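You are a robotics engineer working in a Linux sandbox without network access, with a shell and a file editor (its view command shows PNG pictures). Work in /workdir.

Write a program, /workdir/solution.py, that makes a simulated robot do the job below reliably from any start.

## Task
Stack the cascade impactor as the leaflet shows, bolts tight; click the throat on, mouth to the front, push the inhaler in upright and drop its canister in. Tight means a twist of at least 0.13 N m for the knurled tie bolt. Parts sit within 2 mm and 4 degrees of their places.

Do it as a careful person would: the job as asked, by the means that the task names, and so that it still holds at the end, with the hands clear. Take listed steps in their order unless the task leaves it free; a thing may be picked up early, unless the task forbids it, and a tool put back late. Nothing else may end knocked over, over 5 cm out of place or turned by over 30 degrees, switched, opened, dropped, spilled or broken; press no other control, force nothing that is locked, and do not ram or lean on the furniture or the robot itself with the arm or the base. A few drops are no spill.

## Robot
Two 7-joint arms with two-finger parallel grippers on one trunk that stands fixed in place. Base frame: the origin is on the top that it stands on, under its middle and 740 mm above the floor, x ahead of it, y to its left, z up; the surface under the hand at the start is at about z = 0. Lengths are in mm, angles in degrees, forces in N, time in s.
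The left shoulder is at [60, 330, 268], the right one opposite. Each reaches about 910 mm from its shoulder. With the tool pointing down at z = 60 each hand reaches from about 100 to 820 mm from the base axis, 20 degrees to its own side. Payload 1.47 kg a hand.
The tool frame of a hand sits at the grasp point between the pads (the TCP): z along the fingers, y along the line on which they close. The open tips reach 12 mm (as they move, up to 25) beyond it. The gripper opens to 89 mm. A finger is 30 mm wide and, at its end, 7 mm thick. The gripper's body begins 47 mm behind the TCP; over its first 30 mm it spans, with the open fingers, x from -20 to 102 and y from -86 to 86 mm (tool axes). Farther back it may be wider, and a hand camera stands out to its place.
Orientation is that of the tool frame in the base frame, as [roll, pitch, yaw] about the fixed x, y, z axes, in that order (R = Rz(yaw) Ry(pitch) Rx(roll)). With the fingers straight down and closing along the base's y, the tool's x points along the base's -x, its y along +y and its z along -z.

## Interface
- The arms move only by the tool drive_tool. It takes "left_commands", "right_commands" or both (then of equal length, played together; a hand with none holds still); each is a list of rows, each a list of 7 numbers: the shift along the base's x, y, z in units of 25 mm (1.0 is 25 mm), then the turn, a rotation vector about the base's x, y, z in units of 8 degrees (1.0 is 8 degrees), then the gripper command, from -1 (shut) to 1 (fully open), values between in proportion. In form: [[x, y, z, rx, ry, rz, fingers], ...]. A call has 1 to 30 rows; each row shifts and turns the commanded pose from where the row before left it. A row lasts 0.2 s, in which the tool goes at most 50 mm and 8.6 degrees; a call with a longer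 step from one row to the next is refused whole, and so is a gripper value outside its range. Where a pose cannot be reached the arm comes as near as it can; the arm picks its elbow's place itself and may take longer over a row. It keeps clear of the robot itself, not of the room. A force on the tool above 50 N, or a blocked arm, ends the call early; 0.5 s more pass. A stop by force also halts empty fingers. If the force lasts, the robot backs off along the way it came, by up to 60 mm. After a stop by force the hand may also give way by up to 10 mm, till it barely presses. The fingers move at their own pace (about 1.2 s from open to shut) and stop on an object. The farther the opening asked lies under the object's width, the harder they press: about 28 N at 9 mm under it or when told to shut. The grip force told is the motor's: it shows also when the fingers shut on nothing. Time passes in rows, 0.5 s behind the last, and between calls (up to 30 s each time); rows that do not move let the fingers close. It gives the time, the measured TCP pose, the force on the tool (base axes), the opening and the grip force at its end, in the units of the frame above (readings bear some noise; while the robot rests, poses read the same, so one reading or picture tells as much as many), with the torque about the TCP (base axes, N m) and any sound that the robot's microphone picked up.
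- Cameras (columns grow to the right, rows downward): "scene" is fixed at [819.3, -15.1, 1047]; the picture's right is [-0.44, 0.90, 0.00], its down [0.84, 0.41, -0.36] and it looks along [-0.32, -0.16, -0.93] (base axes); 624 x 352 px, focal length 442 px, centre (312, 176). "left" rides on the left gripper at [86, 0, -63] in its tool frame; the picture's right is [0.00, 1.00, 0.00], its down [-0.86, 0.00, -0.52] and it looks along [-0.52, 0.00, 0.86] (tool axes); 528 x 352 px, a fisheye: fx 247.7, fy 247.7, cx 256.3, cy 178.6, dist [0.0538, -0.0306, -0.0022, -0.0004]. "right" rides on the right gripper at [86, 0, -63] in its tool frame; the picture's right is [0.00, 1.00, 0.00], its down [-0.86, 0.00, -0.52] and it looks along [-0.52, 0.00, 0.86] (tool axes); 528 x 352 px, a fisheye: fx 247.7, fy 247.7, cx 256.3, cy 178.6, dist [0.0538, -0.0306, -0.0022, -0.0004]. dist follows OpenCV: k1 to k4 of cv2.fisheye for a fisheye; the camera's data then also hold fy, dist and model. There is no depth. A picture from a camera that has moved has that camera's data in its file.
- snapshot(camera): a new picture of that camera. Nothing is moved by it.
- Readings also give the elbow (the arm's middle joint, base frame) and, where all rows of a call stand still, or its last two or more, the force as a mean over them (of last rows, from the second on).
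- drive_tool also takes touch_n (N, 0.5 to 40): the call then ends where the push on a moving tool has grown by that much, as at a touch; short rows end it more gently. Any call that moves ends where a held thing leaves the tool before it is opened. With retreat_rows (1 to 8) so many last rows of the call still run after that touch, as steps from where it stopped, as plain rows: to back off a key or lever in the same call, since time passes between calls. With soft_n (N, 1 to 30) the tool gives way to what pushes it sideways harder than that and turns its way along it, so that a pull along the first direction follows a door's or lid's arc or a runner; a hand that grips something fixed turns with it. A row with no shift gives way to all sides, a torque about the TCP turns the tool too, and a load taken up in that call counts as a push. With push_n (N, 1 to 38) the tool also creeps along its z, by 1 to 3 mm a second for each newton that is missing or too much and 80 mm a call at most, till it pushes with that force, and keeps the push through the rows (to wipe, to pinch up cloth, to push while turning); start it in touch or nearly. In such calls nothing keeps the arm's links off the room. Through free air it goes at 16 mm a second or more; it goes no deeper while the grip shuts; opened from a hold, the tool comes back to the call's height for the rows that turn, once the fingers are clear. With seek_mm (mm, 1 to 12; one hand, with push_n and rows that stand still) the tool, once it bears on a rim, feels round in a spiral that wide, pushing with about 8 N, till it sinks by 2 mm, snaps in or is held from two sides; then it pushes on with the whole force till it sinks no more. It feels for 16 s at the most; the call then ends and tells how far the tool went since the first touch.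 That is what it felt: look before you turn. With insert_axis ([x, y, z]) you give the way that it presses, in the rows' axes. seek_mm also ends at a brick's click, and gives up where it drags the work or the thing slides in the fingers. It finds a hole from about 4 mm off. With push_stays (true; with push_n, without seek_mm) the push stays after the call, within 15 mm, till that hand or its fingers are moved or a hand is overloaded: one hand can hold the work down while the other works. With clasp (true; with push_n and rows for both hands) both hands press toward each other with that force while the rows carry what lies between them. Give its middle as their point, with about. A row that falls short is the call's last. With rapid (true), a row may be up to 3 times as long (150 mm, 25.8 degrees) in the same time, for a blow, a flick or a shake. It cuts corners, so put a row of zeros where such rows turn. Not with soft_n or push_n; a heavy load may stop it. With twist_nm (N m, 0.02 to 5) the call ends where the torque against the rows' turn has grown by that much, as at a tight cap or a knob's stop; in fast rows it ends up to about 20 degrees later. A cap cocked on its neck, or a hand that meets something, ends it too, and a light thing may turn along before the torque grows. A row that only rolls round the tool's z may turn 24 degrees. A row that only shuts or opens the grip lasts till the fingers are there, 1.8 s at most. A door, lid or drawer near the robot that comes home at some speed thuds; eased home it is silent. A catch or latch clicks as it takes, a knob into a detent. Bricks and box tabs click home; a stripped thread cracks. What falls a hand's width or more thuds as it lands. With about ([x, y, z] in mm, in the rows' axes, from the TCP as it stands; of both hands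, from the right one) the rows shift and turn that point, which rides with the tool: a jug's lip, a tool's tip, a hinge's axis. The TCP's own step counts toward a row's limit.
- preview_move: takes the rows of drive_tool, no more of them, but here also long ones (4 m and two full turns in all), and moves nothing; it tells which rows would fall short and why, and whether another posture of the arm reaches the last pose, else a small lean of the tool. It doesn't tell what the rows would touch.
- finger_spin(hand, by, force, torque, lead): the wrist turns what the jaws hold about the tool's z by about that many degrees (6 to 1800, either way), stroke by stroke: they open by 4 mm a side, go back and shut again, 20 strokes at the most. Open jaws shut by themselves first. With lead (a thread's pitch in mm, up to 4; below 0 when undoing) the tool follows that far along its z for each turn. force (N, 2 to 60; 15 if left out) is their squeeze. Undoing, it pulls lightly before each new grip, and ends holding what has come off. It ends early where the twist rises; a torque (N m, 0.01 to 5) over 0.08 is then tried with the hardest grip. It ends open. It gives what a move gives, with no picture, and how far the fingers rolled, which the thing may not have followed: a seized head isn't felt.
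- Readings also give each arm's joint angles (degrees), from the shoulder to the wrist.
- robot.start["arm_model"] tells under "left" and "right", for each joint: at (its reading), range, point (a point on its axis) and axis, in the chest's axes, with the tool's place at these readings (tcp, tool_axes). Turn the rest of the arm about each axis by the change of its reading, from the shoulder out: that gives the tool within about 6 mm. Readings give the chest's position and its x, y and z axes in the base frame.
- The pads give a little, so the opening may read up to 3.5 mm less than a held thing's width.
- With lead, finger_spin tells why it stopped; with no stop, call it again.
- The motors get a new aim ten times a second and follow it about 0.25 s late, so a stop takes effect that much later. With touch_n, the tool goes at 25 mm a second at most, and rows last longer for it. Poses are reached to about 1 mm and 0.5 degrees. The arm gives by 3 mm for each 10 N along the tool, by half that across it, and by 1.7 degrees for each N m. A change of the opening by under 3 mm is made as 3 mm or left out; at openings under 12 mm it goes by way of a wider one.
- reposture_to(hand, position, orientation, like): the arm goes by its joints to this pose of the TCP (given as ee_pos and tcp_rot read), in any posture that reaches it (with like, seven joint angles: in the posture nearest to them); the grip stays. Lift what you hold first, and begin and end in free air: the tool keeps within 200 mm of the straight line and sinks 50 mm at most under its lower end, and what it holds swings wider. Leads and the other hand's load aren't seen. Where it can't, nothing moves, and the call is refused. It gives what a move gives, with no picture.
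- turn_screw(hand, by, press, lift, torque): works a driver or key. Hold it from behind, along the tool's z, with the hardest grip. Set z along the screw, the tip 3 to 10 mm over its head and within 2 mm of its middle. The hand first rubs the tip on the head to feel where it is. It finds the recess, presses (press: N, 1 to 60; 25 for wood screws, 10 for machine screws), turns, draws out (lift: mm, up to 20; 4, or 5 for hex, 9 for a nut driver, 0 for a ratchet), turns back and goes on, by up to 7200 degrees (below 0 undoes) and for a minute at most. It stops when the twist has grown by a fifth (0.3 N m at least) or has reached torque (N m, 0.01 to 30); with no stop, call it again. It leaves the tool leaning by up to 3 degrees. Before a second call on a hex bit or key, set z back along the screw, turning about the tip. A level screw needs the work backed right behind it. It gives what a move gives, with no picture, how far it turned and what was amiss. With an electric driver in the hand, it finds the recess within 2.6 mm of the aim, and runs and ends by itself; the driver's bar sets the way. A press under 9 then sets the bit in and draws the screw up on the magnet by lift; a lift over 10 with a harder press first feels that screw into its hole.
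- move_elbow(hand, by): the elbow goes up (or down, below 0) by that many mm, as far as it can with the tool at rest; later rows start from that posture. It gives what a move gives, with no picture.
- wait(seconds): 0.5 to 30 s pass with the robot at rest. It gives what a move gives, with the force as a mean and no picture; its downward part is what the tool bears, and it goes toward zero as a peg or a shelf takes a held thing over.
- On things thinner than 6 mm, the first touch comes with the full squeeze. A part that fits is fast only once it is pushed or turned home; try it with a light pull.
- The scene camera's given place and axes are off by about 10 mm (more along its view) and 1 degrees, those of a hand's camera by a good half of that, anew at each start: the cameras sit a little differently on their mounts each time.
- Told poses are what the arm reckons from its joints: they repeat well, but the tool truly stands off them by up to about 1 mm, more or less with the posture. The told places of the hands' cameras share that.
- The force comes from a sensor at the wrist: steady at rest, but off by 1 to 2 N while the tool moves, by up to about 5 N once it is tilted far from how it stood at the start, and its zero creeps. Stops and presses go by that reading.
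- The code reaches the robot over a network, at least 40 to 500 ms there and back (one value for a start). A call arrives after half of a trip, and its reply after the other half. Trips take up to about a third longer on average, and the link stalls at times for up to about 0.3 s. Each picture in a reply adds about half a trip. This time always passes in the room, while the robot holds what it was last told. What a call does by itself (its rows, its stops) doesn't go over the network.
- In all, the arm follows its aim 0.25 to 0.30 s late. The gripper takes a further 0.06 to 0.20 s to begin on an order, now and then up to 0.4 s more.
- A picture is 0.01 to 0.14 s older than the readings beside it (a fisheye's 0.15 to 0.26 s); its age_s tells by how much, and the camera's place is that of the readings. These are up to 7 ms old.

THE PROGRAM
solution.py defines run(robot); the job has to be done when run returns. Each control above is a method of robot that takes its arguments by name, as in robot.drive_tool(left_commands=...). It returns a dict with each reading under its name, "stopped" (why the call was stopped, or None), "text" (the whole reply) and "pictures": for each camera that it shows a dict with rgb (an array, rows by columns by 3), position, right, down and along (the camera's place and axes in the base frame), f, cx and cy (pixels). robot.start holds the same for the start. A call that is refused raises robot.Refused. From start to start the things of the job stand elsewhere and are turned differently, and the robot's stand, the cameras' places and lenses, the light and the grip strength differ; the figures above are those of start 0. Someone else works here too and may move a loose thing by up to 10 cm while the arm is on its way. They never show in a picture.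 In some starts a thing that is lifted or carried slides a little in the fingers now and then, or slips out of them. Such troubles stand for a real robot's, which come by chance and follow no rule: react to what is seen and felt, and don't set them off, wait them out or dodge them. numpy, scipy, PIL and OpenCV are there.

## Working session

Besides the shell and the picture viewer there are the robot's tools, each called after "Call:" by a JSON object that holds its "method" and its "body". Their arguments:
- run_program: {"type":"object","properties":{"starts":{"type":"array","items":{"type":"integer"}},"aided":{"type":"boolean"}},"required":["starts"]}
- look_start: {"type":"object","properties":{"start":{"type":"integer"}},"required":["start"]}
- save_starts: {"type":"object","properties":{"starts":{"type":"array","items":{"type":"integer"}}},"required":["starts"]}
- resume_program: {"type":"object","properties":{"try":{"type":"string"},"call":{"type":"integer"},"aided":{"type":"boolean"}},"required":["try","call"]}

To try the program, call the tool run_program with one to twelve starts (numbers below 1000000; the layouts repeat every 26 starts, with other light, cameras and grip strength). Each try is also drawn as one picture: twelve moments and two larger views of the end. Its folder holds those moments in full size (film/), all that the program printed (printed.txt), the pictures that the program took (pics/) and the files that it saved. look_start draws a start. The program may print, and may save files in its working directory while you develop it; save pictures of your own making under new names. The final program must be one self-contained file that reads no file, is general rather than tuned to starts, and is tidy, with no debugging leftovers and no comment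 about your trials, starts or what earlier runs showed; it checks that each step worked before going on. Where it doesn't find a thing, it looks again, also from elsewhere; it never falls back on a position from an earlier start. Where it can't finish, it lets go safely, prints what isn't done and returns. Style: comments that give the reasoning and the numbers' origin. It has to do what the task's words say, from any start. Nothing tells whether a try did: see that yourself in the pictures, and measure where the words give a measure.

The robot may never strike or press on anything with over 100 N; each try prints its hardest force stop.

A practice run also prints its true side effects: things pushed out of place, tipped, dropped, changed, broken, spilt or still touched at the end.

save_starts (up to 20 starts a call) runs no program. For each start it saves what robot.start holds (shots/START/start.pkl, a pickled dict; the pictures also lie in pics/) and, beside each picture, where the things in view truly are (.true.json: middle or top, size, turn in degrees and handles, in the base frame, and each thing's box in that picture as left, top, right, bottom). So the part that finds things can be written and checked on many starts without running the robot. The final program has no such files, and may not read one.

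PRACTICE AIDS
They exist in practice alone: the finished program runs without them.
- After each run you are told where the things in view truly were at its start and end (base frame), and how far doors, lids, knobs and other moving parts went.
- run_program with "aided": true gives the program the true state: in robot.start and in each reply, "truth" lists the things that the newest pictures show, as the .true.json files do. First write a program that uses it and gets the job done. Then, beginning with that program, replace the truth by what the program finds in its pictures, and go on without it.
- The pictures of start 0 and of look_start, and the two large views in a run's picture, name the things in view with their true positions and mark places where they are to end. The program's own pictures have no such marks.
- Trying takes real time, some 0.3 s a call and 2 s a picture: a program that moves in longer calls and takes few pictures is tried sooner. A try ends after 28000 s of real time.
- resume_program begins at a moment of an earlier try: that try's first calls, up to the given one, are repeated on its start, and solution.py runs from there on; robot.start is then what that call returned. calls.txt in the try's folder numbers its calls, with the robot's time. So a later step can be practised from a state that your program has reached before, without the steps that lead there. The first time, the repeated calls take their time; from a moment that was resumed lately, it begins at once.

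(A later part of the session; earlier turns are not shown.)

```bash
cd /workdir; cat src/f_parts.py src/g_bench.py
```

```text
# ---------------------------------------------------------------------------
# The parts
# ---------------------------------------------------------------------------

ANY_WAY = tuple(range(0, 360, 15))
ON_END = turn([90, 0, 0])


class Hold(NamedTuple):
    """Where the pads can take a part, whichever way it lies."""
    middle: tuple                 # the point between them
    width: float
    twists: tuple = ()            # the tool's yaws against the part's; none if it is round there
    axes: np.ndarray = np.eye(3)  # ON_END: they close along its axis instead


class Kind(NamedTuple):
    name: str
    shape: Shape
    colours: tuple           # pairs of a patch and the names that its colour may have
    holds: tuple             # for when it has fallen; the rest is for when it stands
    width: float             # the opening that is read with it in the fingers
    tips: float              # how far over its foot the fingertips hold it
    period: int = 0          # it looks the same after this turn; 0 if it is round
    twists: tuple = ANY_WAY  # the tool's yaws against its own in which it is held
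    ahead: float = 0.0       # how far in front of its axis it is held
    stand: Shape = None      # what it stands in, if it cannot by itself


def round_holds(z, width, height):
    return Hold((0, 0, z), width), Hold((0, 0, height / 2), height, (0, 180), ON_END)


def stage_kind(colour):
    return Kind(f"{colour} stage", STAGE, ((ring(25.2, 18) + ring(27, 14), {colour}),),
                round_holds(10.5, 53.5, 22), 53.5, 4)


DARK = {"black", "grey"}
STAGE_KINDS = [stage_kind(c) for c in ("purple", "blue", "green", "yellow", "orange", "red")]
FILTER_KIND = Kind("filter", FILTER, ((ring(10, 11.2), {"pale"}), (ring(18, 4), {"black"})),
                   round_holds(6, 36, 11.5), 36, 6)
CUP_KIND = Kind("cup", CUP, ((ring(10, 12), {"pale"}),), round_holds(6, 36, 12), 36, 6)
CONE_KIND = Kind("cone", CONE, ((ring(13, 36.4), {"pale"}),),
                 (Hold((0, 0, 7), 54, (90, 270)), Hold((0, 0, 30), 30)), 54, 4, 180, (90, 270))
BOLT_KIND = Kind("bolt", BOLT, ((ring(6, 120.2), DARK),),
                 (Hold((0, 0, 113), 21.8), Hold((0, 0, 80), 5)), 21.8, 107.5, stand=SLEEVE)
THROAT_KIND = Kind("throat", THROAT, ((rectangle(22, 31, 10, 49.8), {"red", "orange"}),),
                   (Hold((1, 0, 38), 30, (0, 180)), Hold((10.6, 0, 38), 51, (90, 270))),
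                   30, 25, 360, (0, 180), stand=SOCKET)
# Held with the camera over its mouthpiece, and a little forward so that the fingers stay off
# the throat.
INHALER_KIND = Kind("inhaler", INHALER, ((ring(14.4, 40) + ring(14.4, 50), {"teal", "blue"}),),
                    round_holds(40, 28.3, 56), 28.3, 8, 360, (0,), 3)
CANISTER_KIND = Kind("canister", CANISTER, ((ring(6, 54.3), {"pale"}),),
                     round_holds(35, 22.7, 54.5), 22.7, 42)


class Grasp(Pose):
    """The tool's pose in a part's frame, given by the middle of its fingertips. The slant is its
    lean while the part stands, or lies on a side."""

    def __init__(self, tips, axes, width, slant, toll):
        super().__init__(tips - tip_reach(width) * axes[:, 2], axes)
        self.width, self.slant, self.toll = width, slant, toll


class Part(Thing):
    def __init__(self, kind):
        super().__init__(kind.shape, upright(np.zeros(3)))
        self.kind = kind
        self.found = False
        self.standing = True  # upright on a board or the table
        self.finder = None    # the arm that found it
        self.origin = None    # the pose from which it was taken

    @property
    def freedoms(self):
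        return SLIDE if self.standing and not self.kind.period else SLIDE_AND_TURN

    def standing_grasps(self):
        """Upright ones are best. A leaning finger's corner dips, so it holds higher."""
        kind = self.kind
        for twist, lean in itertools.product(kind.twists, range(-24, 25, 6)):
            tips = [kind.ahead * (1 + abs(lean) / 8), 0,
                    kind.tips + 15 * abs(math.sin(math.radians(lean)))]
            yield Grasp(tips, attitude(twist, lean), kind.width, lean, (lean / 6) ** 2)

    def fallen_grasps(self):
        """All those that close about level. Near the table, only a corner of the pads may get
        at the part; it is better held deep in their middle."""
        for rank, hold in enumerate(self.kind.holds):
            twists = hold.twists or bearing(self.axes[2]) + np.array(ANY_WAY)
            for twist, slant in itertools.product(twists, range(0, 360, 10)):
                axes = hold.axes @ attitude(twist, slant)
                lean = lean_of(self.axes @ axes)
                cant = math.degrees(math.asin(np.clip(self.axes[2] @ axes[:, 1], -1, 1)))
                if LEAST_LEAN <= lean <= MOST_LEAN and abs(cant) < 25:
                    toll = 5 * rank + ((lean - 15) / 20) ** 2 + (cant / 4) ** 2
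                    for aside, depth in itertools.product((-11, -6, 0, 6, 11), (0, 3, 7, 12)):
                        yield Grasp(hold.middle + axes @ [aside, 0, depth], axes, hold.width, slant,
                                    toll + (aside / 6) ** 2 + ((12 - depth) / 4) ** 2)


class Seat:
    """Where a part belongs: a place in the frame of its host, with a way out from it. The part
    is lined up by a picture `far` mm out, and goes on by touch from `near` mm out."""

    def __init__(self, host, place, far, near, way=UP, facing=None, sag=None):
        self.host, self.far, self.near = host, far, near
        self.place, self.way = np.array(place, float), np.array(way, float)
        self.facing = facing  # about which yaw of the tool, against the host's, it is in sight
        self.sag = sag        # how the part moves once it is let go
        self.spin = 0.0       # the part's yaw against the host's

    def pose(self, out=0.0):
        """The part's pose that many mm before it is home."""
        return self.host @ upright(self.place + out * self.way, self.spin)

    def hover(self):
        return self.pose(self.far)

    def rest(self):
        return self.pose() @ self.sag if self.sag else self.pose()

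    @property
    def inward(self):
        return -self.host.axes @ self.way

    def short_of(self, part):
        """How many mm the part still has to go."""
        return float((self.host.own(part.place) - self.place) @ self.way)

    def poses_for(self, part, grasp):
        """The poses in which a part that is held so can be put in."""
        for spin in range(0, 360, part.kind.period or 15):
            if self.facing is None or abs(wrap(spin + grasp.yaw - self.facing)) < 46:
                yield self.host @ upright(self.place, spin)

    def has(self, part):
        """Whether the part is in its place, as the task measures it."""
        rest = self.rest()
        yaw = wrap(part.yaw - rest.yaw, part.kind.period) if part.kind.period else 0
        return length(part.place - rest.place) < 2 and max((rest.inverse @ part).tilt, abs(yaw)) < 4


# ---------------------------------------------------------------------------
# The bench: what lies where, and how the hands get about over it
# ---------------------------------------------------------------------------

class Bench:
    def __init__(self, robot):
        self.robot = robot
        self.arms = [Arm(robot, "left"), Arm(robot, "right")]
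        self.stages = [Part(kind) for kind in STAGE_KINDS]
        self.cups = [Part(CUP_KIND) for _ in range(5)]
        self.bolts = [Part(BOLT_KIND) for _ in range(2)]
        self.filter, self.cone, self.throat, self.inhaler, self.canister = map(
            Part, (FILTER_KIND, CONE_KIND, THROAT_KIND, INHALER_KIND, CANISTER_KIND))
        # In the order of the search: a small outline also fits inside a larger part.
        self.loose = [*self.stages, self.cone, self.throat, self.inhaler, *self.bolts,
                      self.canister, self.filter, *self.cups]
        self.trunk = Thing(TRUNK, upright(np.zeros(3)))
        self.leaflet = None
        self.boards = []
        self.stands = []    # the sleeves and the socket on the boards
        self.stack = None   # the base with what is stacked on it
        self.fittings = []  # the parts that sit on the stack off its axis, or turned

    def things(self, without=None):
        things = [self.trunk, self.leaflet, *self.boards, *self.stands, self.stack, *self.fittings]
        things += [part for part in self.loose if part.found]
        return [thing for thing in things if thing not in (None, without)]

    def screens(self, thing):
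        """What may hide some of a thing."""
        return [other for other in self.things(without=thing) if other is not self.leaflet
                and other not in self.boards and apart(other.place, thing.place) < 150]

    def nearest_arm(self, place):
        return min(self.arms, key=lambda arm: apart(arm.shoulder, place))

    def use(self, arm):
        for other in self.arms:
            if other is not arm:
                self.park(other)
        return arm

    def park(self, arm):
        """Out of the other arm's way, and above the leaflet."""
        place = at_height(arm.shoulder + [370, 100 * arm.sign, 0], 330)
        if length(place - arm.tool.place) > 20:
            roll = np.clip(arm.roll_now(), -110, 110)
            self.travel(arm, Pose(place, attitude(arm.outward_yaw(place) + roll)), 290)

    def travel(self, arm, goal, lowest=0.0):
        """Takes the tool to a pose, over whatever is in the way. A part is carried gently and no
        higher than it must be, so that it has not far to fall."""
        relief = Relief(self.things(without=arm.held))
        hull = hand_hull(round(arm.opening if arm.held else max(arm.opening, arm.asked)))
        room, pace = (10, 20) if arm.held else (22, 40)
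        if arm.held:
            hull = np.vstack([hull, arm.grip.point(arm.held.shape.corners)])
        way = arm.way_to(goal, pace)
        line = np.array([pose.place[2] for pose in way])
        needed = line + [room - relief.headroom(pose.point(hull), 14) for pose in way]
        needed = maximum_filter1d(np.maximum(needed, lowest), 3)  # the arm cuts corners
        ends = [0, -1] if arm.held else slice(None)
        needed[ends] = np.maximum(needed, line)[ends]
        heights = np.minimum(np.maximum.accumulate(needed), np.maximum.accumulate(needed[::-1])[::-1])
        way = [Pose(at_height(pose.place, z), pose.axes) for pose, z in zip(way, heights)]
        stopped = arm.follow([arm.tool, way[0], *way], pace)
        if stopped:
            raise Trouble(f"the {arm.side} arm was stopped: {stopped}")
        arm.lift_elbow()
        if length(goal.place - arm.tool.place) > 2:
            arm.go(goal, pace=pace)

    def look_around(self, arm, middle, z, rolls):
        """Pictures of a place from several sides, from as near over it as the hand can get."""
        self.use(arm)
        if not arm.held:
            arm.asked = FULL_OPENING
        relief, views = Relief(self.things(without=arm.held)), []
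        for roll in sorted(rolls, reverse=bool(arm.roll_now() > 0)):
            yaw = arm.outward_yaw(middle) + roll
            pose = Pose(at_height(middle - 0.08 * z * heading(yaw), z), attitude(yaw))
            for _ in range(40):
                if relief.headroom(pose.point(hand_hull(FULL_OPENING)), 14) < 22:
                    pose = pose.shifted(10 * UP)
                elif arm.spare_reach(pose) < 40:
                    pose = pose.shifted(10 * heading(arm.outward_yaw(pose.place)))
            # Things that have not been found yet are passed well above.
            self.travel(arm, pose, 240 if apart(pose.place, arm.tool.place) > 80 else 0)
            views.append(arm.look())
        return views

    def survey(self):
        """Finds the large things from afar; then each hand looks over one board and the base,
        which also tells how its camera truly sits; then the parts are found."""
        self.find_large_things()
        areas = []
        for arm, board in zip(self.arms, self.boards):
            views = self.look_around(arm, board.place, 265, (-110, 0, 110))
            pairs = [self.look_around(arm, self.stack.place, z, (-90, 90)) for z in (180, 95)]
            self.calibrate(arm, board, views, pairs)
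            areas.append(Area(arm, views, board.place, 170, 1))
            leaflet, score = Ground(views, self.leaflet.place, 50).find(LEAFLET)
            trace("leaflet", self.leaflet.place, self.leaflet.yaw, leaflet.place, leaflet.yaw, float(score))  #DEV
            if arm is self.nearest_arm(leaflet.place) and score > 0.6:
                self.leaflet = leaflet
        for part in self.loose:
            if not self.locate(part, areas):
                self.search(part)
            if part.kind.stand and part.standing:
                self.stands.append(Thing(part.kind.stand, part))

    def find_large_things(self):
        picture = self.robot.start["pictures"]["scene"]
        for _ in range(3):
            ground, things, scores = Ground([View(picture)], np.array([400, -50, 0]), 500), [], []
            for shape in (BOARD, BOARD, BASE, LEAFLET):
                thing, score = ground.find(shape, things)
                things, scores = things + [thing], scores + [score]
            trace("large", np.array(scores))  #DEV
            if min(scores) > 0.42:
                *boards, self.stack, self.leaflet = things
                self.boards = sorted(boards, key=lambda board: -board.place[1])
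                return
            for arm in self.arms:  # an arm may be in the way
                self.park(arm)
            picture = self.robot.snapshot(camera="scene")["pictures"]["scene"]
        raise Trouble("the boards, the base and the leaflet were not all found")

    def calibrate(self, arm, board, far, pairs):
        """Corrects the camera's mount till the board and the base stand at one place each in all
        the views. Edges can be mistaken at first, so the best of several beginnings is kept."""
        views = far + sum(pairs, [])
        rough = [Ground(views, board.place, 60).find(BOARD)[0],
                 Ground(views, self.stack.place, 130).find(BASE)[0]]
        results = []
        for offset in np.vstack([np.zeros(3), 6 * np.eye(3), -6 * np.eye(3)]):
            arm.mount[:] = [*offset, 0, 0, 0]
            plates = [Thing(plate.shape, plate) for plate in rough]
            fit_together([(views, plate) for plate in plates], SLIDE_AND_TURN,
                         (24, 18, 13, 9, 6, 4, 2, 1.5), mount=arm.mount)
            score = np.mean([agreement(views, plate) for plate in plates])
            results.append((score, arm.mount.copy(), plates))
        score, arm.mount[:], plates = max(results, key=lambda result: result[0])
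        trace("calibrated", arm.side, arm.mount, np.array([r[0] for r in results]), plates[1].place, plates[1].yaw)  #DEV
        if score < 0.5:
            raise Trouble(f"the {arm.side} camera's pictures do not fit the board and the base")
        board.put(plates[0])
        self.stack.put(plates[1])
        # The arm's own error changes with its posture, but not as the wrist rolls. So the base
        # may stand a little differently for each pair of views from opposite sides.
        scenes = [(far, board)] + [(pair, Thing(BASE, self.stack)) for pair in pairs]
        fit_together(scenes, SLIDE_AND_TURN, (3, 2, 1.5, 1.5), mount=arm.mount)
        trace("   then", arm.mount, *[thing.place for _, thing in scenes[1:]])  #DEV
        surface = board.point(lattice(((-115, 115), (-115, 115), (BOARD_TOP, BOARD_TOP)), 20))
        arm.grey = np.median(np.vstack([view.colours(surface) for view in far]), axis=0)

    def has_colours(self, area, thing, kind):
        for patch, names in kind.colours:
            colours = colours_on(area.views, thing, patch) / area.arm.grey
            if len(colours) < 5 or colour_name(np.percentile(colours, 20, 0)) not in names:
                return False
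        return True

    def locate(self, part, areas):
        """Finds a part that stands on a board, clear of the things that are known."""
        relief, seen = Relief(self.things(without=part)), []
        for area in areas:
            allowed = np.zeros(area.edges.shape, bool)
            level = np.abs(area.levels - BOARD_TOP - part.shape.middle[2]).argmin()
            allowed[level] = relief.heights(area.xy, 10) == BOARD_TOP
            sightings = itertools.islice(area.sightings(part.kind, [UP], allowed), 8)
            seen += [(score, thing, area) for thing, score in sightings if score > 0.5]
        for score, thing, area in sorted(seen, key=lambda sighting: -sighting[0]):
            thing = Thing(part.shape + (part.kind.stand or Shape()),
                          Pose(at_height(thing.place, BOARD_TOP), thing.axes))
            if (fit(area.views, thing, part.freedoms, (3, 2, 1.5)) > 0.5
                    and self.has_colours(area, thing, part.kind)):
                part.put(thing)
                part.found, part.finder = True, area.arm
                trace("located", part.kind.name, part.place, part.yaw, float(score), agreement(area.views, thing))  #DEV
                return True
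        return False

    def search(self, part):
        raise Trouble(f"the {part.kind.name} was not found")
```

```bash
cd /workdir; cat src/h_handling.py
```

```text
# ---------------------------------------------------------------------------
# Taking a part and bringing it to its seat
# ---------------------------------------------------------------------------

def awkwardness(arm, tool, width, relief):
    """What it costs to have the tool there: crowding by other things, a nearly straight arm, and
    a wrist near the end of its roll (175 degrees; less when the tool leans)."""
    spare = min(arm.spare_reach(tool), arm.spare_reach(tool.shifted(70 * UP)))
    roll = abs(arm.roll(tool))
    if spare < 14 or roll > 165 - abs(lean_of(tool.axes)) / 3:
        return math.inf
    crowding = relief.crowding(tool.point(hand_hull(width + 12)))
    return crowding + (max(35 - spare, 0) / 10) ** 2 + (roll / 110) ** 4


class Handling(Bench):
    def plan(self, part, seat):
        """Chooses an arm and a grasp, and where the part goes: to its seat (None) or, if it has
        fallen, to a free place first. There it stands up, or is a quarter turn nearer to it."""
        def to_seat(arm, grasp):
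            if LEAST_LEAN <= wrap(grasp.slant) <= MOST_LEAN and abs(grasp.axes[2, 1]) < 0.01:
                yield 0, seat.poses_for(part, grasp), True

        def aside(arm, grasp):
            if part.kind.stand:
                yield from to_seat(arm, grasp)
            for lean in wrap(grasp.slant + np.arange(0, 360, 90)):
                if LEAST_LEAN <= lean <= MOST_LEAN:
                    rest = Thing(part.shape, Pose(np.zeros(3), attitude(0, lean) @ grasp.axes.T))
                    rest.place = -at_height(rest.middle, rest.corners[:, 2].min())
                    turns = round(rest.tilt / 90)
                    if turns or not part.kind.stand:
                        toll = 60 * turns + ((lean - 15) / 20) ** 2
                        yield toll, (place @ rest for place in places[arm]), False

        choice = part.standing and self.choose(part, part.standing_grasps(), to_seat)
        if not choice:
            places = {arm: self.free_places(arm, part) for arm in self.arms}
            choice = self.choose(part, part.fallen_grasps(), aside)
        if not choice:
            raise Trouble(f"neither hand can take the {part.kind.name} to its place")
        arm, grasp, goal, seated = choice
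        seat.spin = goal.yaw - seat.host.yaw
        return arm, grasp, None if seated else goal

    def choose(self, part, grasps, goals):
        """The least awkward arm, grasp and goal; `goals` offers lots of them with a toll each."""
        here, there = Relief(self.things()), Relief(self.things(without=part))
        takings = [(grasp.toll + awkwardness(arm, part @ grasp, grasp.width, here)
                    + (0 if arm is part.finder else 6), arm, grasp)
                   for grasp, arm in itertools.product(grasps, self.arms)]
        least, choice = 300, None
        for cost, arm, grasp in sorted(takings, key=lambda taking: taking[0]):
            for toll, poses, seated in goals(arm, grasp) if cost < least else ():
                for pose in poses if cost + toll < least else ():
                    total = cost + toll + awkwardness(arm, pose @ grasp, grasp.width, there)
                    if total < least:
                        least, choice = total, (arm, grasp, pose, seated)
                        info = (arm.side, "toll %.0f take %.0f goal %.0f total %.0f" % (grasp.toll, cost, toll, total), "lean %.0f %.0f" % (lean_of((part @ grasp).axes), lean_of((pose @ grasp).axes)), "roll %.0f %.0f" % (arm.roll(part @ grasp), arm.roll(pose @ grasp)), grasp.width, pose.place, "tilt %.0f %.0f" % (part.tilt, pose.tilt))  #DEV
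        trace("plan", part.kind.name, *(info if choice else ()))  #DEV
        return choice

    def free_places(self, arm, part):
        """Some level places, each with a yaw at which the hand can lean far either way. The table
        surely is there between the boards and the trunk."""
        relief, radius = Relief(self.things(without=part)), part.shape.radius + 20
        corners = np.vstack([board.corners for board in self.boards] + [self.trunk.place])
        table = cv2.convexHull(np.float32(corners[:, :2]))
        disc = np.array([r * heading(a) for r in np.arange(0, radius, 6) for a in range(0, 360, 10)])
        places = []
        for place in lattice(((240, 660), (-500, 340), (0, 0)), 30):
            heights = relief.heights(place + disc)
            if (cv2.pointPolygonTest(table, tuple(place[:2]), True) > radius
                    and heights.min() == heights.max() <= BOARD_TOP):
                place = at_height(place, heights[0])
                for yaw in range(0, 360, 30):
                    tools = [Pose(place + 35 * UP, attitude(yaw, lean)) for lean in (-30, 60)]
                    cost = sum(awkwardness(arm, tool, 70, relief) for tool in tools)
                    places.append((cost + apart(place, part.place) / 100, upright(place, yaw)))
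        return [place for _, place in sorted(places, key=lambda option: option[0])[:8]]

    def see(self, view, part, freedoms):
        """Refines a part's pose by a picture. Returns whether the picture bears it out."""
        before = Pose(part.place, part.axes)
        score = fit([view], part, freedoms, screens=self.screens(part))
        trace("   see", part.kind.name, before.own(part.place), wrap(part.yaw - before.yaw), score)  #DEV
        if score <= 0.5:
            part.put(before)
        return score > 0.5

    def take(self, arm, part, grasp):
        """Looks at the part from above and from close by, and grips it. Returns whether it is
        held; it may no longer be at its place."""
        def above(height):
            tool = part @ grasp
            away = UP - tool.axes[2, 1] * tool.axes[:, 1]  # along the pads
            return tool.shifted(height * away / away[2])

        self.use(arm).asked = grasp.width + 14
        tips = (part @ grasp).point([[x, 0, tip_reach(grasp.width)] for x in (-15, 15)])[:, 2].min()
        over = part.top - tips  # this far up, the fingers are clear of it
        self.travel(arm, above(max(over + 25, 75 - tips)))
        part.found = self.see(arm.look(), part, part.freedoms)
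        if part.found:
            arm.go(above(over + 12))
            part.found = self.see(arm.look(), part, part.freedoms)
        if part.found:
            arm.go(above(over + 6), within=0.8)
            if not arm.move(above(0), pace=5, touch_n=6) and self.grip(arm, part, grasp):
                return True
            arm.go(above(over + 25), pace=15)
        return False

    def grip(self, arm, part, grasp):
        """Shuts the fingers round the part and measures how it lies in them."""
        arm.set_opening(0)
        trace("   gripped", arm.opening, float(arm.reading("grip_force")), arm.tool.place - (part @ grasp).place)  #DEV
        part.axes = turn((arm.tool.yaw - (part @ grasp).yaw) * UP) @ part.axes  # the pads square it
        if abs(arm.opening - grasp.width) > 2.5 or not self.see(arm.look(), part, SLIDE):
            arm.set_opening(grasp.width + 14)
            return False
        arm.held, arm.grip, arm.held_width = part, arm.tool.inverse @ part, arm.opening
        part.origin = Pose(part.place, part.axes)
        return True

    def carry(self, arm, goal):
        self.travel(arm, goal @ arm.grip.inverse)

    def release(self, arm):
        """Lets go, and goes up till the fingertips are 25 mm over the part."""
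        rise = arm.held.top + 25 - arm.tool.point([0, 0, tip_reach(arm.opening)])[2]
        arm.let_go(10)
        arm.shift(rise * UP, pace=15)

    def set_down(self, arm, pose):
        """Lowers the part that is held to a pose, by touch, and lets go."""
        part = arm.held
        drop = 12 + (part.kind.stand.top if part.kind.stand and pose.tilt < 5 else 0)
        self.carry(arm, pose.shifted(drop * UP))
        arm.shift(-(drop + 10) * UP, pace=2, touch_n=4)
        trace("   set down", part.place - pose.place, arm.reading("force"), arm.reading("joint angles"))  #DEV
        self.release(arm)
        part.put(pose)

    def see_stack(self, views, rough=None):
        """Refines the pose of the stack, if the pictures bear it out; the fittings go along. Only
        the base's edges count, so that the errors of the stages' places don't add up."""
        stack = Thing(self.stack.shape, rough or self.stack)
        screens = self.fittings + [arm.held for arm in self.arms if arm.held]
        score = fit(views, stack, SLIDE_AND_TURN, screens=screens)
        trace("   stack", stack.place[:2], stack.yaw, score)  #DEV
        if score <= 0.5:
            return False
        for fitting in self.fittings:
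            fitting.put(stack @ self.stack.inverse @ fitting)
        self.stack.put(stack)
        return True

    def find_stack(self, arm):
        """Looks for the stack from several sides; it stands loose and may have been moved."""
        top = max(thing.top for thing in (self.stack, *self.fittings))
        hanging = length(arm.grip.place) if arm.held else 25
        for rolls in ((-70, 0, 70), (-120, -40, 40, 120)):
            trace("search stack")  #DEV
            views = self.look_around(arm, self.stack.place, max(top + hanging + 20, 180), rolls)
            rough, _ = Ground(views, self.stack.place, 130).find(BASE)
            if self.see_stack(views) or self.see_stack(views, rough):
                return
        raise Trouble("the stack was not found")

    def see_load(self, arm, view):
        """Measures how the part lies in the fingers now. Returns whether it has slid in them."""
        part, tool = arm.held, arm.tool
        before = tool @ arm.grip
        part.put(before)
        slid = not self.see(view, part, SLIDE) or length(part.place - before.place) > 1.8
        if slid:  # which way it went shows only in its size, so the best of several fits is kept
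            guesses = [Thing(part.shape, before.shifted(tool.axes @ way))
                       for way in lattice(((-5, 5), (0, 0), (-5, 5)), 5)]
            scores = [fit([view], guess, SHIFT, screens=self.fittings) for guess in guesses]
            part.put(guesses[np.argmax(scores)])
            trace("   SLID", (part.place - before.place) @ tool.axes, max(scores))  #DEV
        arm.grip = tool.inverse @ part
        return slid

    def see_host(self, view, seat):
        """Refines the pose of what has the seat. The throat hides the stack from over its mouth."""
        seen = seat.host in (self.throat, self.inhaler) or self.see_stack([view])
        if seat.host is self.stack:
            return seen
        return self.see(view, seat.host, SLIDE if seat.host is self.inhaler else SLIDE_AND_TURN)

    def line_up(self, arm, seat):
        """Brings the part in line with its seat. One picture shows both, so the errors of the
        camera's place fall out."""
        for _ in range(5):
            view = arm.look()
            if self.see_load(arm, view) and seat.host is self.stack:
                raise Slid  # these seats are so shallow that the height must be known
            if not self.see_host(view, seat):
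                self.find_stack(arm)
                self.carry(arm, seat.hover())
            elif length(seat.hover().place - arm.held.place) > 3:
                arm.go(seat.hover() @ arm.grip.inverse, within=1)
            else:
                arm.go(seat.pose(seat.near) @ arm.grip.inverse, within=0.5, pace=10)
                return
        raise Trouble(f"the {arm.held.kind.name} could not be lined up")

    def feel_home(self, arm, seat, force, beyond=3.0):
        """Moves the part along its way till it touches. Returns how far it then is from home."""
        arm.shift(seat.inward * (seat.short_of(arm.held) + beyond), pace=1.5, touch_n=force)
        trace("   felt", seat.host.own(arm.held.place) - seat.place, arm.reading("force"))  #DEV
        return seat.short_of(arm.held)

    def settle(self, arm, seat, force, rows=6):
        """Presses, giving way sideways, so that the seat's bevel centres the part. Returns how
        far it then is from home."""
        before = arm.tool  #DEV
        arm.stand(rows, push_n=force, soft_n=1, insert_axis=seat.inward.tolist())
        trace("   settled", seat.host.own(arm.held.place) - seat.place, "tool", before.own(arm.tool.place), turn_between(before.axes, arm.tool.axes), arm.reading("force"))  #DEV
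        return seat.short_of(arm.held)

    def seat_part(self, arm, seat, insert):
        """A picture doesn't tell well how far along its line of sight a part is. So where the
        part won't go in, it is next taken to lie higher or lower in the fingers."""
        self.carry(arm, seat.hover())
        for change in (0, 0, 1.5, -3, 4.5, -6, 3):
            if change and seat.host is self.stack:
                raise Slid
            sight = arm.grip.place - arm.camera.place
            arm.grip = arm.grip.shifted(change * sight / sight[2])
            self.line_up(arm, seat)
            if insert(arm, seat):
                return
            arm.shift(-seat.inward * (seat.far - seat.short_of(arm.held)), pace=6, soft_n=2)
        raise Trouble(f"the {arm.held.kind.name} does not go home")

    def is_seated(self, arm, part, seat):
        """Whether a picture shows the part at rest in its seat."""
        view = arm.look()
        self.see_host(view, seat)
        part.put(seat.rest())
        seen = self.see(view, part, SLIDE_AND_TURN if part in (self.cone, self.throat) else SLIDE)
        trace("   seated", seat.host.own(part.place) - seat.place)  #DEV
        return seen and (seat.host is not self.stack or seat.has(part))

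    def bring(self, part, seat, insert):
        """One go at bringing a part to its seat. Returns whether it is there."""
        arm, grasp, aside = self.plan(part, seat)
        if not self.take(arm, part, grasp):
            return False
        try:
            if aside:
                self.set_down(arm, aside)
            else:
                try:
                    self.seat_part(arm, seat, insert)
                except Slid:
                    print(f"The {part.kind.name} is set down, to be taken anew.")
                    self.set_down(arm, part.origin)
                    return False
                self.release(arm)
                if self.is_seated(arm, part, seat):
                    return True
        except Lost:
            print(f"The {part.kind.name} has slipped out of the fingers.")
            arm.set_opening(grasp.width + 10)
        part.found = False
        return False

    def install(self, part, seat, insert):
        """Takes a part to its seat and has `insert` put it in; looks for it anew where need be."""
        for _ in range(12):
            if not part.found:
                self.search(part)
            if seat.has(part) or self.bring(part, seat, insert):
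                self.loose.remove(part)
                return
        raise Trouble(f"the {part.kind.name} is not in its place")

    def let_go_safely(self):
        """Puts back what a hand still holds, or else lowers it onto what is under it."""
        for arm in self.arms:
            with contextlib.suppress(Trouble, Lost, self.robot.Refused):
                if arm.held:
                    self.set_down(arm, arm.held.origin)
            with contextlib.suppress(Trouble, Lost, self.robot.Refused):
                if arm.held:
                    arm.shift(-arm.held.place[2] * UP, pace=5, touch_n=4)
                arm.let_go(8)
                arm.shift(60 * UP, pace=15)
```

```bash
cd /workdir; cat src/i_job.py; cat dev.py; cat t29.py; cat dv.py
```

```text
# ---------------------------------------------------------------------------
# The job
# ---------------------------------------------------------------------------

# Heights over the table, found by touch.
CONE_LEVEL = FIRST_LEVEL + 6 * STAGE_RISE
EAR_TOP = CONE_LEVEL + 14
BOLT_REST = 49.0    # a bolt's tip, as it stands on the thread in its post
BOLT_DOWN = 43.0    # and once its head is on the ear; the pitch is 1 mm
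THROAT_LEVEL = 147.3

# The cone's neck stands close by a bolt's head: at this height of the TCP and this opening the
# fingers roll round the head and clear the neck by about 2 mm.
SPIN_HEIGHT = 181.3
SPIN_OPENING = 27.5
TIGHT = 0.13  # N m, as the task asks


class Job(Handling):
    def steps(self):
        """The leaflet's steps, in its order."""
        yield "find the parts", self.survey
        for number, stage in enumerate(self.stages):
            level, name = FIRST_LEVEL + number * STAGE_RISE, stage.kind.name
            if number:
                yield f"put a cup under the {name}", lambda: self.stack_up(self.next_cup(), level)
            else:
                yield "put the filter on the base", lambda: self.stack_up(self.filter, level)
            yield f"stack the {name}", lambda: self.stack_up(stage, level)
        yield "put the cone on", lambda: self.stack_up(self.cone, CONE_LEVEL)
        yield "put the bolts in", self.put_bolts_in
        yield "tighten the bolts", self.tighten_bolts
        yield "click the throat on", self.fit_throat
        yield "push the inhaler in", self.fit_inhaler
        yield "drop the canister in", self.fit_canister
        yield "take the hands away", self.clear_hands

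    def next_cup(self):
        """The cups are all alike; they are taken from right to left."""
        return min((cup for cup in self.cups if cup in self.loose), key=lambda cup: cup.place[1])

    def stack_up(self, part, level):
        def insert(arm, seat):
            # The arm drifts by half a millimetre as it comes down, so the aim is mended on the way.
            stopped = any(arm.move(seat.pose(out) @ arm.grip.inverse, pace=1.5, touch_n=4)
                          for out in (4.5, 1.5))
            short = seat.short_of(part) if stopped else self.feel_home(arm, seat, 4)
            # A part that stays on the seat's rim stands 2.5 to 3 mm high.
            return short < 1.2 or short < 4.5 and self.settle(arm, seat, 5) < 1.5

        # The lowest parts are lined up from above the posts.
        self.install(part, Seat(self.stack, level * UP, max(22, 60 - level), 8), insert)
        if part is self.cone:  # the plays of the stages add up, so it is kept track of by itself
            part.axes = turn(wrap(part.yaw - self.stack.yaw, 180) * UP) @ self.stack.axes
            self.fittings.append(part)
        else:
            self.stack.shape += part.shape.body.moved(z=level)

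    def put_bolts_in(self):
        for bolt, side in zip(sorted(self.bolts, key=lambda bolt: -length(bolt.place)), (-1, 1)):
            self.put_bolt_in(bolt, side)

    def put_bolt_in(self, bolt, side):
        def insert(arm, seat):
            # Through the cone's ear first; then toward the post, and the loose cone goes along.
            arm.shift(-18 * UP, pace=2, touch_n=2)
            if seat.short_of(bolt) > ear - 8:
                return False
            over_post = self.stack.point([0, side * POST_Y, BOLT_REST + 12])
            arm.shift(over_post - bolt.place, pace=5, touch_n=5)
            return self.feel_home(arm, seat, 3, beyond=6) < 8 and self.settle(arm, seat, 3) < 4.5

        ear = EAR_TOP - BOLT_REST
        place = [0, side * POST_Y, BOLT_REST - CONE_LEVEL]
        self.install(bolt, Seat(self.cone, place, ear + 11, ear + 5, facing=-90 * side), insert)
        self.fittings.append(bolt)

    def see_head(self, bolt):
        """Measures where a bolt's head is, and returns the arm, which is then over it. Pictures
        from opposite sides give its middle free of the camera's errors. The fingers stand on
        either side of it, neither toward the cone's neck."""
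        arm = self.use(self.nearest_arm(self.stack.place))
        arm.asked, height = SPIN_OPENING, SPIN_HEIGHT + 32
        for _ in range(3):
            outward, views = arm.outward_yaw(bolt.place), []
            roll = np.clip((self.stack.yaw + 90 - outward) % 180, 25, 155)
            for yaw in (outward + roll - 180, outward + roll):
                self.travel(arm, Pose(at_height(bolt.place, height), attitude(yaw)))
                views.append(arm.look())
            self.see_stack(views)
            heads = [Thing(BOLT_HEAD, upright(at_height(bolt.place, z)))
                     for z in (BOLT_DOWN, BOLT_REST)]
            scores = [fit(views, head, SHIFT, (6, 4, 3, 2, 1.5)) for head in heads]
            trace("   head", self.stack.own(heads[np.argmax(scores)].place), max(scores), roll)  #DEV
            if max(scores) > 0.5:
                bolt.put(heads[np.argmax(scores)])
                return arm
            self.find_stack(arm)
        raise Trouble("a bolt's head was not found")

    def reach_round(self, arm, bolt):
        """Lowers the open fingers round the head that they stand over."""
        goal = Pose(at_height(bolt.place, SPIN_HEIGHT), attitude(arm.tool.yaw))
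        for _ in range(3):
            arm.go(goal.shifted(18 * UP), within=0.6)
            if not arm.move(goal, pace=4, touch_n=4):
                return
        raise Trouble("the fingers do not get round a bolt's head")

    def wind_back(self, arm):
        """Opens, and rolls anticlockwise to where the wrist has room for a stroke."""
        arm.set_opening(SPIN_OPENING)
        angle = 135 - arm.roll_now()
        count = max(1, math.ceil(abs(angle) / 22.5))
        righting = turn_between(arm.tool.axes, attitude(arm.tool.yaw))
        rise = SPIN_HEIGHT - arm.tool.place[2]
        arm.drive([[0, 0, rise, *righting]] + [[0, 0, 0, 0, 0, angle / count]] * count)

    def leave(self, arm):
        arm.set_opening(SPIN_OPENING)
        arm.shift(25 * UP, pace=12)

    def spin(self, arm, angle):
        """Turns the head in strokes. The grip is light, so that the head can sink in it, and the
        hand gives way sideways, so that it doesn't drag the base about."""
        while True:
            stroke = min(angle, arm.roll_now() + 135)
            count = math.ceil(stroke / 22.5)
            arm.asked = BOLT_KIND.width - 4.8
            rows = [np.zeros(6)] * 2 + [[0, 0, 0, 0, 0, -stroke / count]] * count
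            angle -= stroke
            if arm.drive(rows, twist_nm=0.12, soft_n=2) or angle < 20:
                return
            self.wind_back(arm)

    def run_down(self, bolt):
        """Spins a bolt down till its head is just short of the ear. One that went on alone would
        lever the cone up on the other side, and lift the other bolt off its thread."""
        for _ in range(4):
            arm = self.see_head(bolt)
            if bolt.place[2] < BOLT_DOWN + 2:
                return
            # While it stands on the thread, its height is known better than the pictures tell.
            height = BOLT_REST if bolt.place[2] > BOLT_REST - 1.5 else bolt.place[2]
            self.reach_round(arm, bolt)
            self.spin(arm, 360 * (height - BOLT_DOWN - 0.5))
            self.leave(arm)
        raise Trouble("a bolt does not take its thread")

    def tighten(self, bolt, wanted):
        """Turns on with the hardest grip till the head bears that twist, and returns what it has
        borne. The twist is read twice at rest: while the bolt still gives, it dies away there."""
        arm = self.see_head(bolt)
        self.reach_round(arm, bolt)
        borne = 0
        for stroke in range(8):
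            self.wind_back(arm)
            zero = np.mean([arm.twist() for _ in range(3)])
            arm.asked = 0
            arm.stand(3, soft_n=2)
            seen = []  #DEV
            # The twist comes and goes with the head's eight flats, so readings are taken in threes.
            for angle in (15, 15, 15, 45, 15, 15, 90, 15, 15):
                arm.drive([[0, 0, 0, 0, 0, -5]] * (angle // 5))
                twist = arm.twist() - zero
                seen.append(twist)  #DEV
                if twist > max(borne, min(wanted, TIGHT)):
                    borne = max(borne, min(twist, arm.twist() - zero))
                if borne >= wanted:
                    break
            trace("   twists", np.array(seen), borne, arm.reading("force"), float(arm.reading("grip_force")))  #DEV
            # The fingers slip on the head at about 0.2 N m; weak ones may not get that far.
            if borne >= wanted or borne > TIGHT and stroke > 4:
                break
        self.leave(arm)
        return borne

    def tighten_bolts(self):
        """By turns, so that the cone stays level; the last round shows that both still hold."""
        for bolt in self.bolts:
            self.run_down(bolt)
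        for wanted in (0.07, 0.17, 0.17):
            borne = [self.tighten(bolt, wanted) for bolt in self.bolts]
        print("The bolts bear", " and ".join(f"{twist:.2f}" for twist in borne), "N m.")
        if min(borne) < TIGHT:
            raise Trouble("a bolt does not get tight")

    def fit_throat(self):
        def insert(arm, seat):
            # Its bore narrows 9 mm short of home. The catch takes at about 20 N.
            if self.feel_home(arm, seat, 4) > 14 or self.settle(arm, seat, 5, rows=12) > 6:
                return False
            for force in (10, 18, 23, 28):
                arm.stand(8, push_n=force, soft_n=2, insert_axis=seat.inward.tolist())
                trace("   pushed", force, seat.short_of(arm.held), arm.reading("force"))  #DEV
                if arm.heard:
                    return True
            return False

        self.install(self.throat, Seat(self.cone, (THROAT_LEVEL - CONE_LEVEL) * UP, 26, 20), insert)
        self.fittings.append(self.throat)

    def fit_inhaler(self):
        def insert(arm, seat):
            # It slides in easily; over 4 N at this height would tip the stack.
            return self.settle(arm, seat, 3, rows=25) < 3

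        # The play in the throat's mouth lets it sag by 3 degrees.
        sag = Pose([0.2, 0, -0.6], turn([0, 3, 0]))
        seat = Seat(self.throat, [49.8, 0, 23.4], 26, 18, way=[1, 0, 0], sag=sag)
        self.install(self.inhaler, seat, insert)
        self.fittings.append(self.inhaler)

    def fit_canister(self):
        def insert(arm, seat):
            # It is let go 3 mm over its seat, before the fingers meet the inhaler's rim.
            short = self.feel_home(arm, seat, 3, beyond=-3)
            if 38 < short < 46 and self.settle(arm, seat, 2, rows=3) < 38:
                short = self.feel_home(arm, seat, 3, beyond=-3)
            return short < 15

        self.install(self.canister, Seat(self.inhaler, 15 * UP, 51, 46), insert)
        self.fittings.append(self.canister)

    def clear_hands(self):
        for arm in self.arms:
            self.park(arm)


def run(robot):
    job = Job(robot)
    steps = job.steps()
    for name, step in steps:
        trace("STEP", name)  #DEV
        try:
            step()
        except (Trouble, robot.Refused) as trouble:
            DEV["over"] = True; trace("TROUBLE", _tb.format_exc()); steps = ()  #DEV
            print(f"Stopped: {trouble}.")
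            print("Not done:", "; ".join([name] + [later for later, _ in steps]))
            job.let_go_safely()
            return
    print("The impactor is assembled.")


# ---- development harness (not part of the final program) ----
import pickle as _pickle, os as _os, time as _time, glob as _glob, traceback as _tb
np.set_printoptions(precision=2, suppress=True, linewidth=170)


def trace(*a):
    line = " ".join(("%.2f" % x if isinstance(x, float) else str(x)) for x in a)
    line = "[%d %.0f] " % (REC.n, REC.last["clock"]) + line
    if REC.robot is None:
        print(line)
    else:
        with open("trace.txt", "a") as f:
            f.write(line + "\n")


def _pack(reply):
    r = dict(reply)
    r["pictures"] = {c: {**p, "rgb": cv2.imencode(".png", p["rgb"])[1]} for c, p in (reply.get("pictures") or {}).items()}
    return r


def _unpack(reply):
    r = dict(reply)
    r["pictures"] = {c: {**p, "rgb": cv2.imdecode(p["rgb"], cv2.IMREAD_COLOR)} for c, p in reply["pictures"].items()}
    return r


def load_log(path):
    out = []
    with open(path, "rb") as f:
        while True:
            try:
                out.append(_pickle.load(f))
            except (EOFError, _pickle.UnpicklingError):
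                return out


def _append(path, item):
    with open(path, "ab") as f:
        _pickle.dump(item, f)


class EndOfLog(BaseException):
    pass


class Recorder:
    """Logs all calls. With a robot, `played` is only copied; without one it is played from call `n` on."""

    def __init__(self, robot, played=None, path="log.pkl", n=0):
        self.robot, self.played, self.n, self.path = robot, played or [], n, path
        self.Refused = robot.Refused if robot else ValueError
        self.start = _unpack(self.played[0][2]) if played else robot.start
        self.last = self.start
        for entry in self.played[:n + 1]:
            self.last = {**self.last, **entry[2]}
            if path:
                _append(path, entry)
        if not played:
            _append(path, ("start", {}, _pack(self.start)))

    def __getattr__(self, name):
        def call(**args):
            self.n += 1
            if self.robot is None:
                if self.n >= len(self.played):
                    raise EndOfLog()
                was, old, reply = self.played[self.n]
                if was != name or [k for k in old if "commands" in k] != [k for k in args if "commands" in k]:
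                    print("REPLAY DIFFERS at", self.n, was, list(old), name, list(args))
                    raise EndOfLog()
                reply = _unpack(reply)
            else:
                try:
                    reply = getattr(self.robot, name)(**args)
                except self.Refused as e:
                    trace("REFUSED", name, str(e)[:300])
                    _append(self.path, (name, args, _pack({**self.last, "pictures": {}, "stopped": "refused"})))
                    raise
                _append(self.path, (name, args, _pack(reply)))
            self.last = {**self.last, **reply}
            return reply
        return call


def _P(p):
    return p.place.copy(), p.axes.copy()


def _parts(J):
    return [*J.stages, J.cone, J.throat, J.inhaler, *J.bolts, J.canister, J.filter, *J.cups]


def get_state(J):
    parts = _parts(J)
    return dict(parts=[(_P(p), p.found, p.finder and p.finder.side, p in J.loose, p.standing) for p in parts],
                fittings=[parts.index(p) for p in J.fittings], boards=[_P(b) for b in J.boards],
                stack=J.stack and _P(J.stack), leaflet=J.leaflet and _P(J.leaflet), stands=[(s.shape is SLEEVE, _P(s)) for s in J.stands],
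                arms=[({k: v for k, v in a.reply.items() if k not in ("pictures", "truth", "arm_model")}, _P(a.tool), a.asked, a.mount.copy(), a.grey) for a in J.arms])


def stack_shape(stages_done):
    shape = BASE
    for k in range(stages_done):
        shape += (STAGE + (CUP if k else FILTER)).body.moved(z=FIRST_LEVEL + k * STAGE_RISE)
    return shape


def set_state(J, st):
    parts = _parts(J)
    for p, (pose, found, finder, loose, *standing) in zip(parts, st["parts"]):
        p.put(Pose(*pose)); p.found = found; p.finder = finder and J.arms[finder == "right"]; p.standing = all(standing)
        if not loose:
            J.loose.remove(p)
    J.fittings = [parts[i] for i in st["fittings"]]
    J.boards = [Thing(BOARD, Pose(*b)) for b in st["boards"]]
    done = sum(p not in J.loose for p in J.stages)
    J.stack = Thing(stack_shape(done), Pose(*st["stack"]))
    if sum(p not in J.loose for p in J.cups + [J.filter]) > done:
        J.stack.shape += CUP.body.moved(z=FIRST_LEVEL + done * STAGE_RISE)
    J.leaflet = st.get("leaflet") and Thing(LEAFLET, Pose(*st["leaflet"]))
    J.stands = [Thing(SLEEVE if sleeve else SOCKET, Pose(*pose)) for sleeve, pose in st.get("stands", [])]
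    for a, (reply, tool, asked, mount, grey) in zip(J.arms, st["arms"]):
        a.reply, a.tool, a.asked, a.grey = reply, Pose(*tool), asked, grey
        a.mount[:] = mount


_run, _steps, _look, _drive = run, Job.steps, Arm.look, Arm.drive
RESUME = None
DEV = dict(job=None, step=None, pend=[], skip=0, state=None, out=".")


def _flush():
    J = DEV["job"]
    for d, arm in DEV["pend"]:
        parts = _parts(J)
        d.update(parts=[(p.kind.name, _P(p), p in J.loose) for p in parts], held=parts.index(arm.held) if arm.held else None,
                 stack=J.stack and _P(J.stack), mount=arm.mount.copy(), state=d.pop("state"))
        if DEV["out"]:
            _append(DEV["out"] + "/looks.pkl", d)
    DEV["pend"].clear()


def _dev_steps(self):
    DEV["job"] = self
    if DEV["state"]:
        set_state(self, DEV["state"])
    for index, (name, step) in enumerate(_steps(self)):
        if index >= DEV["skip"]:
            _flush()
            DEV["step"] = name
            if DEV["out"] and not DEV.get("over"):
                _append(DEV["out"] + "/states.pkl", (REC.n, index, name, get_state(self)))
            yield name, step


def _dev_look(self):
    _flush()
    view = _look(self)
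    DEV["pend"].append((dict(n=REC.n, side=self.side, tool=_P(self.tool), opening=self.opening, step=DEV["step"], state=get_state(DEV["job"])), self))
    return view


def _dev_drive(self, *a, **k):
    _flush()
    return _drive(self, *a, **k)


Job.steps, Arm.look, Arm.drive = _dev_steps, _dev_look, _dev_drive


def resume_from(folder, n):
    _, DEV["skip"], _, DEV["state"] = [s for s in load_log(folder + "/states.pkl") if s[0] == n][0]


def run(robot):
    global REC
    t = _time.time()
    if RESUME:
        resume_from(*RESUME)
        REC = Recorder(robot, load_log(RESUME[0] + "/log.pkl")[:RESUME[1] + 1], n=RESUME[1])
    else:
        REC = Recorder(robot)
    try:
        _run(REC)
    finally:
        _flush()
        print("calls", REC.n, "real", round(_time.time() - t), "cpu", round(_time.process_time()))
# survey's locate on old runs
exec(open('dv.py').read())
def job_of(run):
    global REC
    REC=Recorder(None,load_log(f'runs/{run}/log.pkl'),None,0); DEV['out']=None
    J=Job(REC); DEV['job']=J; return J
if __name__=='__main__':
  for run in sys.argv[1:]:
    J=job_of(run); st=load_log(f'runs/{run}/states.pkl')[1][3]; set_state(J,st)
    old=[Pose(p.place,p.axes) for p in J.loose]
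    V=[v for v in looks(run,range(1,40)).values() if v.step=='find the parts' and v.tool.place[2]>220]
    t=time.time(); areas=[]
    for arm,board in zip(J.arms,J.boards):
        areas.append(Area(arm,[v for v in V if v.side==arm.side],board.place,170,1))
    L,sc=Ground(areas[1].views,J.boards[1].place+[-170,0,0],130).find(LEAFLET); J.leaflet=L
    L2,sc2=Ground([View(REC.start['pictures']['scene'])],np.array([400,-50,0]),500).find(LEAFLET)
    print(run,'leaflet',L.place,L.yaw,sc,L2.place,L2.yaw,sc2)
    for p in J.loose: p.found=False
    J.stands=[]; out=[]; _t=trace
    trace=lambda *a: out.append('%.2f/%.2f'%a[-2:]) if a[0]=='located' else None
    for p in J.loose:
        if not J.locate(p,areas): print('MISSING',p.kind.name)
        if p.kind.stand: J.stands.append(Thing(p.kind.stand,p))
    print(' '.join(out),round(time.time()-t,1))
    print(np.array([min(length(p.place-o.place) for o,q in zip(old,J.loose) if q.kind is p.kind) for p in J.loose]))
    trace=_t
    if run==sys.argv[1]:
        t=time.time(); J.plan(J.filter,Seat(J.stack,20*UP,40,8)); J.plan(J.stages[0],Seat(J.stack,20*UP,40,8)); print(time.time()-t)
# offline helpers
exec(open('/workdir/core.py').read())

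exec(open('/workdir/dev.py').read())
import vt, json, sys, time
def views_of(path):
    """[(side, view, tool, opening, n)]"""
    L=load_log(path); last=_unpack(L[0][2]); M={'left':np.zeros(6),'right':np.zeros(6)}; out=[]
    for n,(name,args,r) in enumerate(L):
        r=_unpack(r); last={**last,**r}
        if name=='snapshot' and args['camera']!='scene':
            s=args['camera']; v=View(r['pictures'][s],M[s])
            v.tool=Pose(last[s+'_ee_pos'],Rotation.from_euler('xyz',last[s+'_tcp_rot'],degrees=True).as_matrix()); v.opening=last[s+'_opening']
            v.mask_gripper(v.tool,v.opening); v.side=s; v.n=n; out.append(v)
    return _unpack(L[0][2]),out
def draw(v,things=(),k=1,screens=(),gain=1.0,crop=None):
    im=cv2.resize(np.clip(v.rgb[:,:,::-1]*gain,0,255).astype('u1'),None,fx=k,fy=k,interpolation=cv2.INTER_CUBIC)
    for t in things:
        P,_=t.edges_for(v,screens)
        for q in v.pixels(P): cv2.circle(im,(int((q[0]+.5)*k),int((q[1]+.5)*k)),0 if k<3 else 1,(255,0,255),-1)
    if crop is not None:
        c=v.pixels(np.array(crop[0],float))*k; w,h=crop[1:]
        im=cv2.getRectSubPix(im,(w,h),(float(c[0]),float(c[1])))
    return im
def truth_of(s):
    T={}
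    for c in ('scene','left','right'):
        for t in json.load(open(f'/workdir/shots/{s%26}/pics/000_{c}.true.json'))['things']: T[(t['name'],tuple(t['centre']))]=t
    return list(T.values())
def true_base(s):
    b=[t for t in truth_of(s) if 'base' in t['name']][0]
    return Thing(BASE,upright(at_height(np.array(b['centre'])+11*heading(b['yaw']-90),0),b['yaw']-90))
SURV=(0,6,11,17,28,39,50,77)
import pickle
def looks(run,only=None):
    out={}; L=load_log(f'/workdir/runs/{run}/log.pkl'); D=load_log(f'/workdir/runs/{run}/looks.pkl')
    for d in D:
        if only and d['n'] not in only: continue
        pic=_unpack(L[d['n']][2])['pictures'][d['side']]
        mount=[e for e in D if e['side']==d['side']][-1]['mount']
        v=View(pic,mount); v.tool=Pose(*d['tool']); v.opening=d['opening']; v.mask_gripper(v.tool,v.opening)
        v.state=d.get('state'); v.n=d['n']; v.side=d['side']; v.step=d['step']; v.held=d['held']; v.stack=Pose(*d['stack']) if d['stack'] else None
        v.parts=[(n,Pose(*p),l) for n,p,l in d['parts']]; v.pose={n:p for n,p,l in v.parts}
        out[v.n]=v
    return out
KINDS={k.name:k for k in STAGE_KINDS+[FILTER_KIND,CUP_KIND,CONE_KIND,BOLT_KIND,THROAT_KIND,INHALER_KIND,CANISTER_KIND]}
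def things_of(v):
    T=[thing_at(BOLT if n=='bolt' else KINDS[n].shape,p) for n,p,l in v.parts if p.place.any() and (l or not n.endswith(('stage','cup','filter')))]
    return T+([thing_at(stack_shape(sum(not l for n,p,l in v.parts[:6])),v.stack)] if v.stack else [])
def thing_at(shape,pose):
    return Thing(shape,pose)
def fit_sizes(make,q,groups,fixed=(),reaches=(4,3,3,2,2,1.5,1.5,1.5),screens=lambda v:()):
    q=np.array(q,float); T=[thing_at(make(q),p) for _,p,_ in groups]
    for it,reach in enumerate(reaches):
        sh=make(q); rows=[]; want=[]; nq=len(q); N=nq+6*len(T); alt=[make(q+0.02*e) for e in np.eye(nq)]
        for k,((views,_,fr),t) in enumerate(zip(groups,T)):
            t.shape=sh
            for v in views:
                P,off,pull=v.misses(t,reach,screens(v)); ok=np.isfinite(off); P,off,pull=P[ok],off[ok],pull[ok]
                if not len(P): continue
                R=np.zeros((len(P),N))
                R[:,nq+6*k:nq+6*k+len(fr)]=np.hstack([pull,np.radians(np.cross(P-t.place,pull))])@fr.T
                for j in range(nq):
                    Q=t.point(alt[j].seen_from(t.own(v.eye))[0])
                    i=np.linalg.norm(P[:,None]-Q[None],axis=2).argmin(1); D=(Q[i]-P); D[np.linalg.norm(D,axis=1)>0.1]=0
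                    R[:,j]=np.sum(D*pull,1)/0.02
                rows.append(R); want.append(off)
        R=np.vstack(rows); w=np.concatenate(want); x=np.zeros(N); reg=0.1*np.eye(N)
        for j in fixed: reg[j,j]=1e5
        for _ in range(10):
            W=R.T/(1+((w-R@x)/(0.25*reach))**2); x=np.linalg.solve(W@R+reg,W@w)
        q+=x[:nq]
        for k,((views,_,fr),t) in enumerate(zip(groups,T)):
            m=x[nq+6*k:nq+6*k+len(fr)]@fr; t.place=t.place+m[:3]; t.axes=turn(m[3:])@t.axes
    print(q, np.median(abs(w)).round(2))
    for (views,p,_),t in zip(groups,T):
        t.shape=make(q); print([v.n for v in views],p.own(t.place),round(t.yaw-p.yaw,1),np.array([agreement([v],t,screens(v)) for v in views]))
    return q,T
def survey_group(r,name,fr):
    L=looks(r); v=[v for v in L.values() if v.step!='find the parts'][0]; p=v.pose[name]
    return ([w for w in L.values() if w.step=='find the parts' and apart(w.tool.place,p.place)<160 and w.tool.place[2]>200],p,fr)
```

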